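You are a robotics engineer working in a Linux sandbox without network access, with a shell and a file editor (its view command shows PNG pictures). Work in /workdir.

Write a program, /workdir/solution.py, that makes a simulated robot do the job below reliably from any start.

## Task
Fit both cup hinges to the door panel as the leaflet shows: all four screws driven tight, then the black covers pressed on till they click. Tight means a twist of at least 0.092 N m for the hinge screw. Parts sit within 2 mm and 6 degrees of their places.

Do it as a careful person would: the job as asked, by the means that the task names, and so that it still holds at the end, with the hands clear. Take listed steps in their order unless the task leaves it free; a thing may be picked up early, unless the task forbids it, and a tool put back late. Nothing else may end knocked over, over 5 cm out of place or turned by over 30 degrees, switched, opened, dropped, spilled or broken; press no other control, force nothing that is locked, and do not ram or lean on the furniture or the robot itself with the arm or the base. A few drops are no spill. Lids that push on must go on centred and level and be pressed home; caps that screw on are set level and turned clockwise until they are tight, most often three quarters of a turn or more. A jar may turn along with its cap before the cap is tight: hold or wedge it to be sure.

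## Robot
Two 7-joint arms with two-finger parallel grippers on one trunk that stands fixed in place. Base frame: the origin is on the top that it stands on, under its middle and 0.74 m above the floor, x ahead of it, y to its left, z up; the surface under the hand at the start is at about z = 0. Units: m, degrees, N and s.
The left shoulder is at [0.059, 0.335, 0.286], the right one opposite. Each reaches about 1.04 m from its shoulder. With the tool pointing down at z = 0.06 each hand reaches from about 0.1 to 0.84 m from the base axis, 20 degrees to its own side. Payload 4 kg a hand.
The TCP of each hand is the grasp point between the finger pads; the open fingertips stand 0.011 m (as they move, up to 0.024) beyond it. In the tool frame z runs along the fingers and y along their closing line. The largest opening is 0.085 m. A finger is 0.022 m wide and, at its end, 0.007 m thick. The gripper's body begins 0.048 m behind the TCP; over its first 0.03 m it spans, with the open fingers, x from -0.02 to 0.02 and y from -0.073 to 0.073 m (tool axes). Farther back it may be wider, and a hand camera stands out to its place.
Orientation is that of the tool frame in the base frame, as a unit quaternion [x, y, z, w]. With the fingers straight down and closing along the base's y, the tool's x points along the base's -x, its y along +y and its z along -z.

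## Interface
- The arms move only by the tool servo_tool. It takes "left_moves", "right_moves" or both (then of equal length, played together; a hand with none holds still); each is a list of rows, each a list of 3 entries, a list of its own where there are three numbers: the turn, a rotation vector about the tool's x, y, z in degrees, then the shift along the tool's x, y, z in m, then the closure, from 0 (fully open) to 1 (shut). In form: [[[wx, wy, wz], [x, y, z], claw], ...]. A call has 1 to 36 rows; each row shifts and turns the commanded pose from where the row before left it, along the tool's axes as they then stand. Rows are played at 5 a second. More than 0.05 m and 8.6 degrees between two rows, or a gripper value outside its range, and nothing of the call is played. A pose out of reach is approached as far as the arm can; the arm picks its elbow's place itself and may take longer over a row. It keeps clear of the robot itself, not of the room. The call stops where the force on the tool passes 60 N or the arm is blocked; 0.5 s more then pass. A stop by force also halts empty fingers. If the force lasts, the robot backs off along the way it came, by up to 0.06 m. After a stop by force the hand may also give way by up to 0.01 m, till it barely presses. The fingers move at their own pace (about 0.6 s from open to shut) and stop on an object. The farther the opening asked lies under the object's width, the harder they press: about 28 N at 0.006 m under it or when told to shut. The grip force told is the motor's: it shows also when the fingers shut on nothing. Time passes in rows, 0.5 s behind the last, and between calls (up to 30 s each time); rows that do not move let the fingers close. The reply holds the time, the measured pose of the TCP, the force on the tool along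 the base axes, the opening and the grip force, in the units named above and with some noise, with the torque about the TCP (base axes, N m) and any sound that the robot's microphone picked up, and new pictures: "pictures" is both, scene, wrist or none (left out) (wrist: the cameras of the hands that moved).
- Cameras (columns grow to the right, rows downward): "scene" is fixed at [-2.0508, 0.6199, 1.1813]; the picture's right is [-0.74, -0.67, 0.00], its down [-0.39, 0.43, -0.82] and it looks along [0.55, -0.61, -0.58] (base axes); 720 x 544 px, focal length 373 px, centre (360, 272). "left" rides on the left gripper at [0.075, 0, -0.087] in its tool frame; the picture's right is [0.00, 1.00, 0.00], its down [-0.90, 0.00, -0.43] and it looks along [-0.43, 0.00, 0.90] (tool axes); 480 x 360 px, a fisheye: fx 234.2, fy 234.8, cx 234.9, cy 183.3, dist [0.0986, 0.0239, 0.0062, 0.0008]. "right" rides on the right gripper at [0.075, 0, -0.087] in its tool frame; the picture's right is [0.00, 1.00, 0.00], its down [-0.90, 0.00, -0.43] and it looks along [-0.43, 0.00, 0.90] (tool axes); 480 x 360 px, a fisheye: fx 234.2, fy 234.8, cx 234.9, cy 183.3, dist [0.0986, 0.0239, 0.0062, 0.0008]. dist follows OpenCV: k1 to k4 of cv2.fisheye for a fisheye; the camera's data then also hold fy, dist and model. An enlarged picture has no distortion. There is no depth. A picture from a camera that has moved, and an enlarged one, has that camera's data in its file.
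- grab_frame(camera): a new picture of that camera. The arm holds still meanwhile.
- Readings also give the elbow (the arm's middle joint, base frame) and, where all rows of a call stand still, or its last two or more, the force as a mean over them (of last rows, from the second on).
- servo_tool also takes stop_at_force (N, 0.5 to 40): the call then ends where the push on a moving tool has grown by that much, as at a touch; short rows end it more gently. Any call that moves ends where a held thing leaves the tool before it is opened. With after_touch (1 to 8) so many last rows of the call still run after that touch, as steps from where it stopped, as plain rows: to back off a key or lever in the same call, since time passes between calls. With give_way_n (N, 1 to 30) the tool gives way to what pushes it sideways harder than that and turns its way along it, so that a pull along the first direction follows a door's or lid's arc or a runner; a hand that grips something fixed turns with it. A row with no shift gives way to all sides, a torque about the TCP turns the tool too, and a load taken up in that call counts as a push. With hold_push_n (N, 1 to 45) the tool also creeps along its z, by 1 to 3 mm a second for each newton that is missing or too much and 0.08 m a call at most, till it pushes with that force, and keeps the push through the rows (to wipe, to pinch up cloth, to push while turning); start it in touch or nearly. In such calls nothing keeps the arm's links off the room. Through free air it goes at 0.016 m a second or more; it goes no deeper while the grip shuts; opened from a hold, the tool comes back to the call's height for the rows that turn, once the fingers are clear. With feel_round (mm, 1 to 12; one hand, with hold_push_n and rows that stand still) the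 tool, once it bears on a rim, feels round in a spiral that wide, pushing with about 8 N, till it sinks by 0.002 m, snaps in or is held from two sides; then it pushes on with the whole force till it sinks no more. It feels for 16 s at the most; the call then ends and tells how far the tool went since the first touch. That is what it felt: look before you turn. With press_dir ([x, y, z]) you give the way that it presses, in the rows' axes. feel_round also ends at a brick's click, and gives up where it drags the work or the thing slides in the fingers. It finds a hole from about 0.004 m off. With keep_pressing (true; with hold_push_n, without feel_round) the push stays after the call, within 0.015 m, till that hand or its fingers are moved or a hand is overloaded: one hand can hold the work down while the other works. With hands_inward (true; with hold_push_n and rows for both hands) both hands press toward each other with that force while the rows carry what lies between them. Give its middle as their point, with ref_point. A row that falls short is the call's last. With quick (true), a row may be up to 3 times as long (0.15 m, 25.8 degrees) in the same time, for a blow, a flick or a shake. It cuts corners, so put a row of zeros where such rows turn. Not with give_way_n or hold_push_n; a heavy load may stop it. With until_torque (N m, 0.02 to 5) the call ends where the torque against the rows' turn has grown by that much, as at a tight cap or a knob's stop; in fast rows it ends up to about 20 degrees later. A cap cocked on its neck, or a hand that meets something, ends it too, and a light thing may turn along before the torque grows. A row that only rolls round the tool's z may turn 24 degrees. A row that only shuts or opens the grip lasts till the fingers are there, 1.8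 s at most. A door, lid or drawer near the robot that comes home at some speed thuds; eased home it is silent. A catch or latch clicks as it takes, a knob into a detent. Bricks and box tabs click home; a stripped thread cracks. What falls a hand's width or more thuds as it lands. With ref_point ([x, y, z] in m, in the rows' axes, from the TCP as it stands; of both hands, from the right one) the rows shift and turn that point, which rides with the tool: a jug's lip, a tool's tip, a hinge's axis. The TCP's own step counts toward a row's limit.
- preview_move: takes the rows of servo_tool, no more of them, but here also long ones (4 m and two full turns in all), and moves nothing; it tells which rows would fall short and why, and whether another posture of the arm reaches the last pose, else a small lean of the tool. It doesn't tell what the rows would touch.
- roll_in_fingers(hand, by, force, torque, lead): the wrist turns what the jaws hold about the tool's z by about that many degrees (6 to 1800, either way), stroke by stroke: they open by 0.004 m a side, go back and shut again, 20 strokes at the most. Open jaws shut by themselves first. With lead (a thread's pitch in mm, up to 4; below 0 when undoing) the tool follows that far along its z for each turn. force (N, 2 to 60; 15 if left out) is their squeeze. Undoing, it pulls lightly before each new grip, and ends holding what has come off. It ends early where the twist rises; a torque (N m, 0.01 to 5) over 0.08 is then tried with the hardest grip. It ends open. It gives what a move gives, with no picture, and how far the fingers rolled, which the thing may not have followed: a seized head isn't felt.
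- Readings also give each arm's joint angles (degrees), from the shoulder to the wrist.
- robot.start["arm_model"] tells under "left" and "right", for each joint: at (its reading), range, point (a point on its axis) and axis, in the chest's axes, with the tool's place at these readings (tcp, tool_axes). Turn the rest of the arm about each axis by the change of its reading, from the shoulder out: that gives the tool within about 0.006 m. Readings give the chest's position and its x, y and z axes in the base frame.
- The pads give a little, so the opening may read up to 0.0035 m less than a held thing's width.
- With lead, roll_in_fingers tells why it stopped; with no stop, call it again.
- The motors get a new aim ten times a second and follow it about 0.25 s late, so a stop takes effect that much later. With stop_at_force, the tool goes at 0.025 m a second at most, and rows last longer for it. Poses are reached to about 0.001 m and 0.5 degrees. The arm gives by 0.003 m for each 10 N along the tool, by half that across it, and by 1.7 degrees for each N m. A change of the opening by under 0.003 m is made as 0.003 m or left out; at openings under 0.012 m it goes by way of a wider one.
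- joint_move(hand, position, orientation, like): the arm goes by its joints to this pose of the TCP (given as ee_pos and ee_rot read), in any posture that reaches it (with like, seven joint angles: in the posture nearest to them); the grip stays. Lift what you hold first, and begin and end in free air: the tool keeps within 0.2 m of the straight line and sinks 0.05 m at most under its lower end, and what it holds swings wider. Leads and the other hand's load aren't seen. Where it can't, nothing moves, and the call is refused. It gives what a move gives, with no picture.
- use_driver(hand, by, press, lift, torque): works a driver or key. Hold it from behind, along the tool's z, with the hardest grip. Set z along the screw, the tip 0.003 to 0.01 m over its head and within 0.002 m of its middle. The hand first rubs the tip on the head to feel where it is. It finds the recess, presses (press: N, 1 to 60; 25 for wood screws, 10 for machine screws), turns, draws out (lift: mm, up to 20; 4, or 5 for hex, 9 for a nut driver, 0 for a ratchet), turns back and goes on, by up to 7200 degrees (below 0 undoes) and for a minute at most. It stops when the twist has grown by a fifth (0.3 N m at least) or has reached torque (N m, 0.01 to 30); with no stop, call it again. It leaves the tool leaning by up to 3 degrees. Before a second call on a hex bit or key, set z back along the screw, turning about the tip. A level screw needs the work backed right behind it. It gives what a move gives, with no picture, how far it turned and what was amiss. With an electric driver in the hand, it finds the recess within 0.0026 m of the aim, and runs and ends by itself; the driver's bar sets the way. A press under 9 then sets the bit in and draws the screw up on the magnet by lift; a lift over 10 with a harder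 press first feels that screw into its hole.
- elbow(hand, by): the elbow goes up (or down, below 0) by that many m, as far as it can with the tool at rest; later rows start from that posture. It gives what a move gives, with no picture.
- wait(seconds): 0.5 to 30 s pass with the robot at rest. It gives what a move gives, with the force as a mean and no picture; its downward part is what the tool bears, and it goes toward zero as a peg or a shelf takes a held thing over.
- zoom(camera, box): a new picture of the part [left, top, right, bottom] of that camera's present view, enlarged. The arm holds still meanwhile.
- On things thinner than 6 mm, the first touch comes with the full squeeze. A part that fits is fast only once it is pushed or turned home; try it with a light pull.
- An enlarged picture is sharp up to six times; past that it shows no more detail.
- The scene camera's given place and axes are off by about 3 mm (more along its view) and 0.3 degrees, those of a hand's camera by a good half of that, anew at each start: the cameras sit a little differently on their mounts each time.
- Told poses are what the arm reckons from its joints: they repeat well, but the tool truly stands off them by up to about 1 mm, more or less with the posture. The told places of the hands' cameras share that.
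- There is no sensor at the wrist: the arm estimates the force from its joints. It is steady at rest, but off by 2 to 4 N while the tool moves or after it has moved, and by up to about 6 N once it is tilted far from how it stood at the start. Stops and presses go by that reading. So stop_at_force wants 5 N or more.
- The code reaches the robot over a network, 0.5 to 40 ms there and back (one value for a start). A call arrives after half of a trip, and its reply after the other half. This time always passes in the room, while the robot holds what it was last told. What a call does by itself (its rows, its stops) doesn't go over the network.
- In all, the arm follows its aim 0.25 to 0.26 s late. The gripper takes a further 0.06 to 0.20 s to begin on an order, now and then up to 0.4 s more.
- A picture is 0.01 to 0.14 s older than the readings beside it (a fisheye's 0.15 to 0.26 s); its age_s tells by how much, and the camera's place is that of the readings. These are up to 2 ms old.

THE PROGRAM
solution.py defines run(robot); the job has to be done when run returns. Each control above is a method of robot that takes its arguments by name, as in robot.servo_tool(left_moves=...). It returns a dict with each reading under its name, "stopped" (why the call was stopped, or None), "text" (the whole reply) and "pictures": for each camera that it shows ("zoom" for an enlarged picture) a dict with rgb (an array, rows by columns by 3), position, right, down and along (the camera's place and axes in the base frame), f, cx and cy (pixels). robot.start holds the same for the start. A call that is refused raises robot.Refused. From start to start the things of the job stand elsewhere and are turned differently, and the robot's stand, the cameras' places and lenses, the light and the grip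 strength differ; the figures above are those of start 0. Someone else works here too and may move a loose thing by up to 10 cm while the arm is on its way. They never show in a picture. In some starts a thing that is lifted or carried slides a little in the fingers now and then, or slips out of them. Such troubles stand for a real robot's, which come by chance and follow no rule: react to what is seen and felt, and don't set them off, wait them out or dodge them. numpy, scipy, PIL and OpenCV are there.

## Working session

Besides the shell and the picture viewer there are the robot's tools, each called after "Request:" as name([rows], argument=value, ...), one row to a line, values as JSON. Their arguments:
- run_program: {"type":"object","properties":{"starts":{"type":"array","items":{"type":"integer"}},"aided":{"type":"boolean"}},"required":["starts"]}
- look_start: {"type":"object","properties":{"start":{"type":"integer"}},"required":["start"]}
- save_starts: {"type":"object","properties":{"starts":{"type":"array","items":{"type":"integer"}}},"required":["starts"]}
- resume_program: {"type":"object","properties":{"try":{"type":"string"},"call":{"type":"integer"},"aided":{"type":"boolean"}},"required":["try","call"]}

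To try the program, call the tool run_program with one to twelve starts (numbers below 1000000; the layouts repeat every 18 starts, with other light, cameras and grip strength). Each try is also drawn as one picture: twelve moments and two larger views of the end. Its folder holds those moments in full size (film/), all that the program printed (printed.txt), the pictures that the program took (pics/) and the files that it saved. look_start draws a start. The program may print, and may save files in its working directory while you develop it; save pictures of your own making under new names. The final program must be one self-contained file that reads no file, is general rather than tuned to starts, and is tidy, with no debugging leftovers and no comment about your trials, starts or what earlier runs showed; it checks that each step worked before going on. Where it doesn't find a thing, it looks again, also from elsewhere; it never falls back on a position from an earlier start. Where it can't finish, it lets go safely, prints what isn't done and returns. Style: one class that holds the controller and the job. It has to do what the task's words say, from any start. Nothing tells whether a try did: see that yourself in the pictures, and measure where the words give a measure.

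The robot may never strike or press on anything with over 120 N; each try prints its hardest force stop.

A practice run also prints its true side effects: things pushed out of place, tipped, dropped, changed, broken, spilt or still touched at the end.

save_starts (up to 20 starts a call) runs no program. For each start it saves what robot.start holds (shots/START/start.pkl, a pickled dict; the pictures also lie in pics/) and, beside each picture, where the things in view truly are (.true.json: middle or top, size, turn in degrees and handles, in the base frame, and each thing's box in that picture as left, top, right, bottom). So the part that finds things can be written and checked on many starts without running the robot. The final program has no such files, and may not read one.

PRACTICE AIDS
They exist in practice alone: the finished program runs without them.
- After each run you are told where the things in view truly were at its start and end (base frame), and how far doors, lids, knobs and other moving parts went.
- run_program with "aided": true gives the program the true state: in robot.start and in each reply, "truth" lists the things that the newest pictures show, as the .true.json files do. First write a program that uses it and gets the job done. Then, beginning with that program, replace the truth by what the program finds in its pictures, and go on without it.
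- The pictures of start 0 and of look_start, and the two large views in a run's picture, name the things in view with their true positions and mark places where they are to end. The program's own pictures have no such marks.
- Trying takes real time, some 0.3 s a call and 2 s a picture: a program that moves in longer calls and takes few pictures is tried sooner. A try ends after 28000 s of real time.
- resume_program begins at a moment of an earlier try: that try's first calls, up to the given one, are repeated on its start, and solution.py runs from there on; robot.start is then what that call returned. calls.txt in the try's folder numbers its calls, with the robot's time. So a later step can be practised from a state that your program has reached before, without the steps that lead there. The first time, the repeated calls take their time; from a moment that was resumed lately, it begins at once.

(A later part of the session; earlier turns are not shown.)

View /workdir/pics/m1.png

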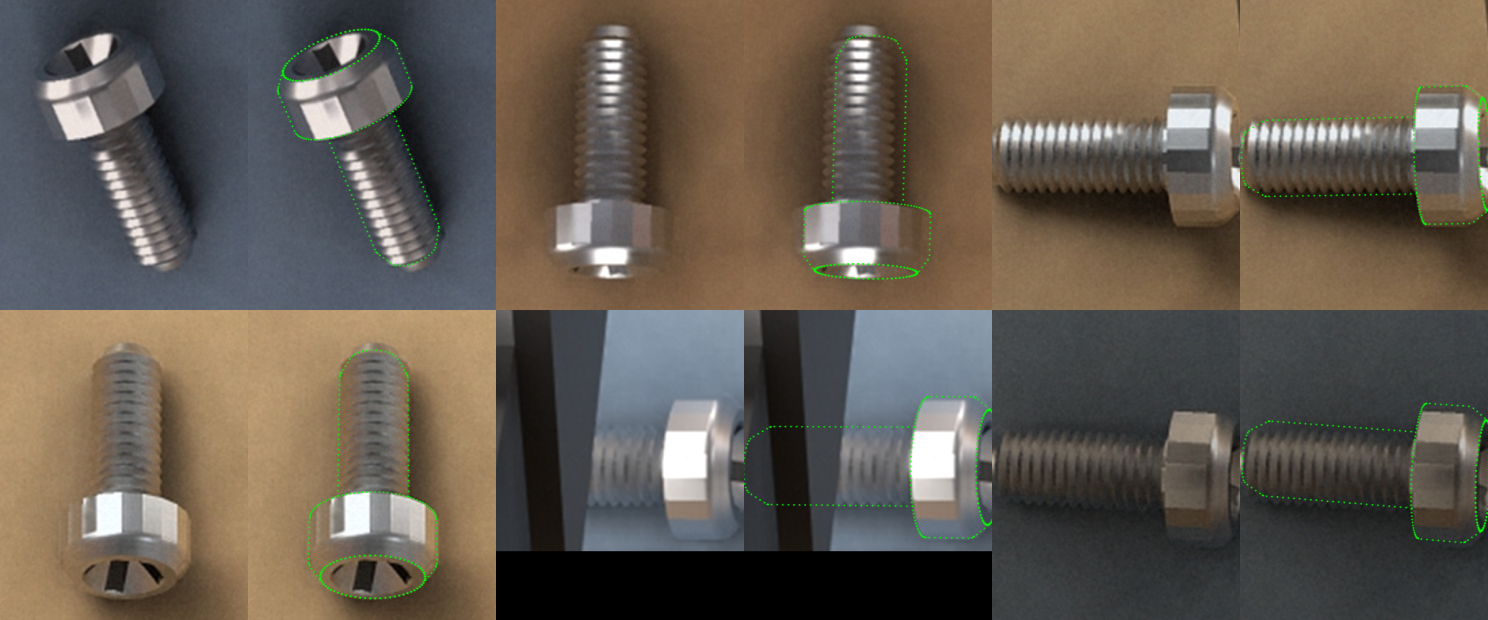

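```bash
cd /workdir && wc -l src/*.py dev/*.py && cat build.sh
```

```text
   160 src/a_geometry.py
    29 src/b_camera.py
   149 src/c_shapes.py
   216 src/d_match.py
   160 src/e_room.py
   743 src/f_job.py
   117 dev/base.py
    23 dev/e1.py
    18 dev/e10.py
    41 dev/e2.py
    27 dev/e3.py
    25 dev/e4.py
    43 dev/e5.py
    32 dev/e6.py
    40 dev/e7.py
    27 dev/e8.py
    43 dev/e9.py
    72 dev/log.py
    70 dev/s1.py
    79 dev/s2.py
    26 dev/x1.py
    12 dev/x2.py
  2152 total
#!/bin/bash
cd /workdir && cat src/[a-z]_*.py "$@" > solution.py && python -c "import ast;ast.parse(open('solution.py').read())" && wc -l solution.py
```

```bash
cd /workdir && cat src/a_geometry.py src/b_camera.py src/c_shapes.py
```

```text
"""Fits two cup hinges, four screws and two covers to a door panel."""
from functools import lru_cache
from itertools import product
from types import SimpleNamespace

import cv2
import numpy as np
from scipy import ndimage, optimize, spatial
from scipy.spatial.transform import Rotation

HANDS = ('left', 'right')
SIDE = {'left': 1.0, 'right': -1.0}
UP = np.array([0.0, 0.0, 1.0])
MM = 0.001


class Item(SimpleNamespace):
    """A plain record that equals only itself."""
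    __eq__, __ne__, __hash__ = object.__eq__, object.__ne__, object.__hash__


class Trouble(Exception):
    """A step went wrong; it may be tried again."""


# ---------------------------------------------------------------- geometry

def unit(v):
    return v / np.maximum(np.linalg.norm(v, axis=-1, keepdims=True), 1e-12)


def wrap(angle):
    return (angle + 180.0) % 360.0 - 180.0


def heading(v):
    return np.degrees(np.arctan2(v[..., 1], v[..., 0]))


def direction(angle):
    return np.array([np.cos(np.radians(angle)), np.sin(np.radians(angle)), 0.0])


def placed(position=(0, 0, 0), yaw=0.0, pitch=0.0, roll=0.0):
    """The 4 x 4 frame at a position, turned about z, then its own y, then its own x."""
    frame = np.eye(4)
    frame[:3, :3] = Rotation.from_euler('ZYX', [yaw, pitch, roll], degrees=True).as_matrix()
    frame[:3, 3] = position
    return frame


def inverse(frame):
    return np.linalg.inv(frame)


def apply(frame, points):
    return np.asarray(points) @ frame[:3, :3].T + frame[:3, 3]


def shifted(frame, shift):
    return placed(shift) @ frame


def turned(frame, yaw):
    """The frame turned about the upright line through its origin."""
    return placed(frame[:3, 3], yaw) @ shifted(frame, -frame[:3, 3])


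def difference(first, second):
    """The distance and the angle between two frames."""
    step = inverse(first) @ second
    return np.linalg.norm(step[:3, 3]), np.degrees(Rotation.from_matrix(step[:3, :3]).magnitude())


def between(first, second, step, turn=7.5):
    """Frames in even steps from after the first up to the second."""
    distance, angle = difference(first, second)
    twist = Rotation.from_matrix(second[:3, :3] @ first[:3, :3].T).as_rotvec()
    parts = np.linspace(0, 1, int(max(distance / step, angle / turn)) + 2)[1:, None]
    frames = first + parts[..., None] * (second - first)
    frames[:, :3, :3] = Rotation.from_rotvec(parts * twist).as_matrix() @ first[:3, :3]
    return list(frames)


def tilt(frame):
    return np.degrees(np.arccos(np.clip(frame[2, 2], -1, 1)))


def tool_frames(poses):
    """Frames of tool poses (x, y, z, yaw, pitch). At zero yaw and pitch the fingers point down
    and close along y, and the camera is on the -x side; a positive pitch lifts the camera."""
    poses = np.asarray(poses, float)
    yaw, pitch = np.radians(poses[..., 3]), np.radians(poses[..., 4])
    cy, sy, cp, sp = np.cos(yaw), np.sin(yaw), np.cos(pitch), np.sin(pitch)
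    frames = np.zeros(poses.shape[:-1] + (4, 4))
    frames[..., :3, 0] = np.stack([-cy * cp, -sy * cp, sp], -1)
    frames[..., :3, 1] = np.stack([-sy, cy, 0 * cy], -1)
    frames[..., :3, 2] = np.stack([-cy * sp, -sy * sp, -cp], -1)
    frames[..., :3, 3] = poses[..., :3]
    frames[..., 3, 3] = 1
    return frames


def tool_pose(frame):
    """The pose (x, y, z, yaw, pitch) nearest to a tool frame."""
    yaw = heading(frame[:3, 1]) - 90
    pitch = np.degrees(np.arctan2(frame[2, 0], -frame[2, 2]))
    return np.array([*frame[:3, 3], wrap(yaw), pitch])


# ---------------------------------------------------------------- arm model

def arm_model(start, hand):
    told, chest = start['arm_model'][hand], np.array(start['chest position'])
    axes = np.array(start['chest axes'])
    tool = np.eye(4)
    tool[:3, :3] = (np.array(told['tool_axes']) @ axes).T
    tool[:3, 3] = np.array(told['tcp']) @ axes + chest
    points = np.array(told['point']) @ axes + chest
    lengths = np.linalg.norm(np.diff([*points[1::2], tool[:3, 3]], axis=0), axis=1)
    return Item(at=np.radians(told['at']), limits=np.radians(told['range']), points=points, tool=tool,
                axes=unit(np.array(told['axis']) @ axes), shoulder=points[1], lengths=lengths)


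def forward(arm, joints):
    """Tool frames, Jacobians and joint places for rows of joint angles."""
    turn, shift = np.tile(np.eye(3), (len(joints), 1, 1)), np.zeros((len(joints), 3))
    places, axes = [], []
    for point, axis, angle in zip(arm.points, arm.axes, (joints - arm.at).T):
        places.append(turn @ point + shift)
        axes.append(turn @ axis)
        cross = np.cross(np.eye(3), axis)
        angle = angle[:, None, None]
        turn = turn @ (np.eye(3) + np.sin(angle) * cross + (1 - np.cos(angle)) * (cross @ cross))
        shift = places[-1] - turn @ point
    frames = np.tile(np.eye(4), (len(joints), 1, 1))
    frames[:, :3, :3] = turn @ arm.tool[:3, :3]
    frames[:, :3, 3] = turn @ arm.tool[:3, 3] + shift
    places, axes = np.stack(places, 1), np.stack(axes, 1)
    sweep = np.cross(axes, frames[:, None, :3, 3] - places)
    return frames, np.concatenate([sweep, axes], 2).transpose(0, 2, 1), places


def follow(arm, joints, frames):
    """Predicts how the servo takes the arm along paths (path, step, 4, 4).
    Gives the joint angles, the joint places and the miss at every step."""
    angles, places, misses = [], [], []
    for aim in frames.transpose(1, 0, 2, 3):
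        for _ in range(2):
            now, jacobian, place = forward(arm, joints)
            twist = 0.5 * np.cross(now[:, :3, :3], aim[:, :3, :3], axis=1).sum(2)
            error = np.concatenate([aim[:, :3, 3] - now[:, :3, 3], twist], 1)
            square = jacobian @ jacobian.transpose(0, 2, 1) + 1e-4 * np.eye(6)
            step = jacobian.transpose(0, 2, 1) @ np.linalg.solve(square, error[..., None])
            joints = joints + np.clip(step[..., 0], -0.5, 0.5)
        angles.append(joints)
        places.append(place)
        misses.append(np.linalg.norm(error[:, :3], axis=1))
    return np.stack(angles, 1), np.stack(places, 1), np.stack(misses, 1)


# ---------------------------------------------------------------- pictures

def lens_pixels(lens, slopes):
    """Pixels at which a camera shows the directions (x / z, y / z)."""
    if lens.dist is not None:
        radius = np.maximum(np.linalg.norm(slopes, axis=-1, keepdims=True), 1e-9)
        angle = np.arctan(radius)
        slopes = slopes * angle * np.polyval([*lens.dist[::-1], 1], angle ** 2) / radius
    return slopes * lens.focus + lens.centre


def project(view, points):
    local = (points - view.frame[:3, 3]) @ view.frame[:3, :3]
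    return lens_pixels(view, local[..., :2] / np.maximum(local[..., 2:], 1e-4))


def told_camera(picture):
    frame = placed(picture['position'])
    frame[:3, :3] = np.array([picture['right'], picture['down'], picture['along']]).T
    return frame


def as_view(picture, frame):
    """A picture with its lens and the frame of its camera."""
    return Item(rgb=np.ascontiguousarray(picture['rgb'], np.uint8), frame=frame,
                focus=np.array([picture['f'], picture.get('fy', picture['f'])]),
                centre=np.array([picture['cx'], picture['cy']]), dist=picture.get('dist'), fields={})


# ---------------------------------------------------------------- shapes (sizes in mm)

def rectangle(length, width, x=0.0, y=0.0):
    return np.array([[-1, -1], [1, -1], [1, 1], [-1, 1]]) * [length / 2, width / 2] + [x, y]


def circle(diameter, x=0.0, y=0.0, corners=32):
    angles = np.arange(corners) * 2 * np.pi / corners
    return np.stack([np.cos(angles), np.sin(angles)], 1) * diameter / 2 + [x, y]


def bevelled(length, width, bevel, x=0.0):
    return np.vstack([rectangle(length, width - 2 * bevel, x), rectangle(length - 2 * bevel, width, x)])


def at_height(outline, z):
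    return np.column_stack([outline, np.full(len(outline), z)]) * MM


def solid(*layers):
    """The convex body round layers (outline, z): its faces, and its edges with their two normals."""
    corners = np.vstack([at_height(*layer) for layer in layers])
    hull = spatial.ConvexHull(corners)
    normals = hull.equations[:, :3]
    edges = [(*corners[np.delete(face, k)], normals[i], normals[j], normals[i] @ normals[j] < 0.8)
             for i, face in enumerate(hull.simplices) for k, j in enumerate(hull.neighbors[i])
             if j > i and normals[i] @ normals[j] < 0.9999]
    return Item(faces=np.unique(hull.equations.round(7), axis=0), edges=edges, weight=1.0,
                box=(corners.min(0), corners.max(0)))


def prism(outline, bottom, top):
    return solid((outline, bottom), (outline, top))


def loop(corners, normal=UP, weight=1.0):
    """A closed line, seen from the side that the normal points to."""
    edges = [(a, b, normal, normal, True) for a, b in zip(corners, np.roll(corners, 1, 0))]
    return Item(faces=None, edges=edges, weight=weight)


def line(outline, z, weight=1.0):
    """A closed line on an upward face, such as the rim of a hole."""
    return loop(at_height(outline, z), UP, weight)


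def sheet(width, foot, top, normal=UP):
    """The rim of a standing rectangle whose lower and upper edges run along y at (x, z)."""
    return loop(np.array([[x, side * width / 2, z] for (x, z), side in
                          ((foot, -1), (foot, 1), (top, 1), (top, -1))]) * MM, normal)


def thread(diameter, bottom, top, pitch, weight):
    """The ridges of a thread, as far as they face the eye."""
    turns = np.arange(0, (top - bottom) / pitch, 1 / 12)
    normals = np.array([direction(360 * turn) for turn in turns])
    corners = (normals * diameter / 2 + UP * (bottom + pitch * turns[:, None])) * MM
    edges = [(a, b, n, m, True) for a, b, n, m in zip(corners, corners[1:], normals, normals[1:])]
    return Item(faces=None, edges=edges, weight=weight)


def facets(diameter, bottom, top, weight):
    """Lines up a round wall, for the edges between its flats."""
    normals = [direction(angle) for angle in range(0, 360, 20)]
    edges = [(*[(n * diameter / 2 + UP * z) * MM for z in (bottom, top)], n, n, True) for n in normals]
    return Item(faces=None, edges=edges, weight=weight)


def shape(spacing, *pieces, boxes=None, **traits):
    """A model: points along all edges of the pieces to match, and boxes to keep clear of."""
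    samples, solids = [], [piece for piece in pieces if piece.faces is not None]
    for piece in pieces:
        for a, b, first, second, sharp in piece.edges:
            count = int(np.ceil(np.linalg.norm(b - a) / (spacing * MM)))
            samples += [(a + (b - a) * (k + 0.5) / count, (b - a) / count, first, second, sharp,
                         piece.weight) for k in range(count)]
    points, steps, first, second, sharp, weights = map(np.array, zip(*samples))
    return Item(points=points, steps=steps, normals=(first, second), sharp=sharp, weights=weights,
                bodies=[piece.faces for piece in solids], middle=(points.min(0) + points.max(0)) / 2,
                boxes=extents(*boxes) if boxes else [piece.box for piece in solids], **traits)


def extents(*ranges):
    """Boxes, as their low and high corners, from their ranges in x, y and z."""
    return [np.reshape(numbers, (3, 2)).T * MM for numbers in ranges]


def pad_end(opening):
    """How far the fingertips stand beyond the TCP; they swing on links."""
    return np.sqrt((57.49 * MM) ** 2 - (opening / 2 - 5.5 * MM) ** 2) - 33 * MM


@lru_cache(None)
def fingers(millimetres):
    """The model of both finger pads, in the tool's frame, at an opening."""
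    end, angles = pad_end(millimetres * MM) / MM, np.radians(np.linspace(0, 90, 5))
    profile = [(side * (6.5 + 4.5 * np.cos(angle)), end - 4.5 + 4.5 * np.sin(angle))
               for side in (-1, 1) for angle in angles] + [(-11, end - 37.5), (11, end - 37.5)]
    return shape(1, *[solid(*[([(x, side * (millimetres / 2 + y)) for y in layer], z) for x, z in profile])
                      for side in (-1, 1) for layer in ((0.15, 1.75), (1.75, 6.85))])


PANEL_TOP, CUP_FLOOR, SCREW_LENGTH = 18 * MM, 6.5 * MM, 14.4 * MM
CUPS = [(77.5, -85.0), (77.5, 85.0)]
FLANGE_X, HOLES_Y, POST_X = -9.5, (-22.5, 22.5), 10.0
LYING = placed((0, 0, 4.4 * MM), pitch=79)

PANEL = shape(2, prism(rectangle(200, 300), 0, 18), *[line(circle(35.4, x, y), 18, 2) for x, y in CUPS],
              *[line(circle(4.3, x + FLANGE_X, y + dy, 16), 18, 4) for x, y in CUPS for dy in HOLES_Y])

FOOT = [prism(circle(34.9), 0, 11.5), prism(rectangle(17, 59.8, FLANGE_X), 11.5, 13.1),
        *[line(circle(5.7, FLANGE_X, y, 16), 13.1, 3) for y in HOLES_Y]]
POST = bevelled(12.7, 16.9, 0.75, POST_X)
HINGE = shape(1, *FOOT, solid((POST, 20), (POST, 74.3), (rectangle(11.2, 15.4, POST_X), 75)),
              name='hinge', coarse=shape(1, *FOOT), level=13 * MM, grain=0.7 * MM, turns=range(0, 360, 6),
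              size=0.055, sure=0.3, rest=np.eye(4))
COVER = shape(1, solid((rectangle(23, 66), 0), (rectangle(23, 66), 8.5), (rectangle(20, 63), 10)),
              name='cover', level=8 * MM, grain=0.7 * MM, turns=range(-90, 90, 5), size=0.05, sure=0.3,
              rest=np.eye(4))
SCREW = shape(0.4, solid((circle(8.9), -2.1), (circle(8.9), 1.0), (circle(7.3), 2.1)),
              solid((circle(4.8), -2.1), (circle(4.8), -13.3), (circle(3.6), -14.4)), line(circle(5.8), 2.1),
              thread(5.0, -13.3, -3.1, 0.5, 0.35), facets(8.95, -2.1, 1.0, 0.5),
              name='screw', level=0, grain=0.15 * MM, turns=range(0, 360, 10), size=0.026, sure=0.17, rest=LYING)

CROSS = np.array([[x * a - y * b, x * b + y * a] for a, b in ((1, 0), (0, 1), (-1, 0), (0, -1))
                  for x, y in ((6, -1.1), (6, 1.1), (1.1, 1.1))])
DRIVER = shape(1.5, solid((bevelled(38, 38, 2), 86), (bevelled(42, 42, 2.5), 88.5),
                          (bevelled(42, 42, 2.5), 217.5), (bevelled(37, 37, 2), 220)), line(CROSS, 220, 3),
               *[sheet(28, (21 * side, 96), (21 * side, 186), np.array([side, 0, 0])) for side in (-1, 1)],
               solid((circle(1), 0), (circle(5), 6), (circle(5), 16)), prism(circle(6.2), 16, 86),
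               name='driver', level=0.22, grain=0.6 * MM, turns=range(-45, 46, 5), size=0.07, sure=0.15,
               rest=placed((0, 0, 6 * MM)))
BLOCK = shape(2, prism(rectangle(105, 70), 0, 70), line(circle(11), 70, 3),
              level=0.07, grain=MM, turns=range(-45, 46, 5), size=0.085, sure=0.2)

SCREW_BLOCK = shape(4, line(rectangle(40, 136), 16), *[line(circle(5, 0, y, 6), 16) for y in (-48, -16, 16, 48)],
                    boxes=[(-21, 21, -69, 69, 0, 16)])
LEAFLET = shape(12, sheet(420, (0, 0), (0, 327)), boxes=[(-2, 200, -213, 213, 0, 329)])
RACK = shape(8, sheet(193, (90, 13), (84, 155)),
             *[line(rectangle(5, length, 54 - 36 * k), 52) for k, length in enumerate((188, 188, 117, 117, 117))],
             boxes=[(-110, 110, -63, 63, 0, 53), (12, 60, -98, 98, 0, 53), (80, 95, -101, 101, 0, 157)])
WALL = Item(boxes=extents((0, 500, -2000, 2000, 0, 1500)))
UNSEEN = Item(boxes=extents((-500, 1500, -2000, 0, 0, 268)))
STAND = Item(boxes=extents(
    (-1000, 1500, -2000, 2000, -100, 0), (-120, 74, -30, 30, 82, 102), (-42, 42, -33, 33, 0, 82),
    (-16, 16, -16, 16, 0, 900),
    *[(x - a, x + a, y - b, y + b, 0, top) for x, y, top in ((0, 0, 50), (60, 330, 340), (60, -330, 340))
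      for a, b in ((51, 20), (20, 51), (38, 38))]))
```

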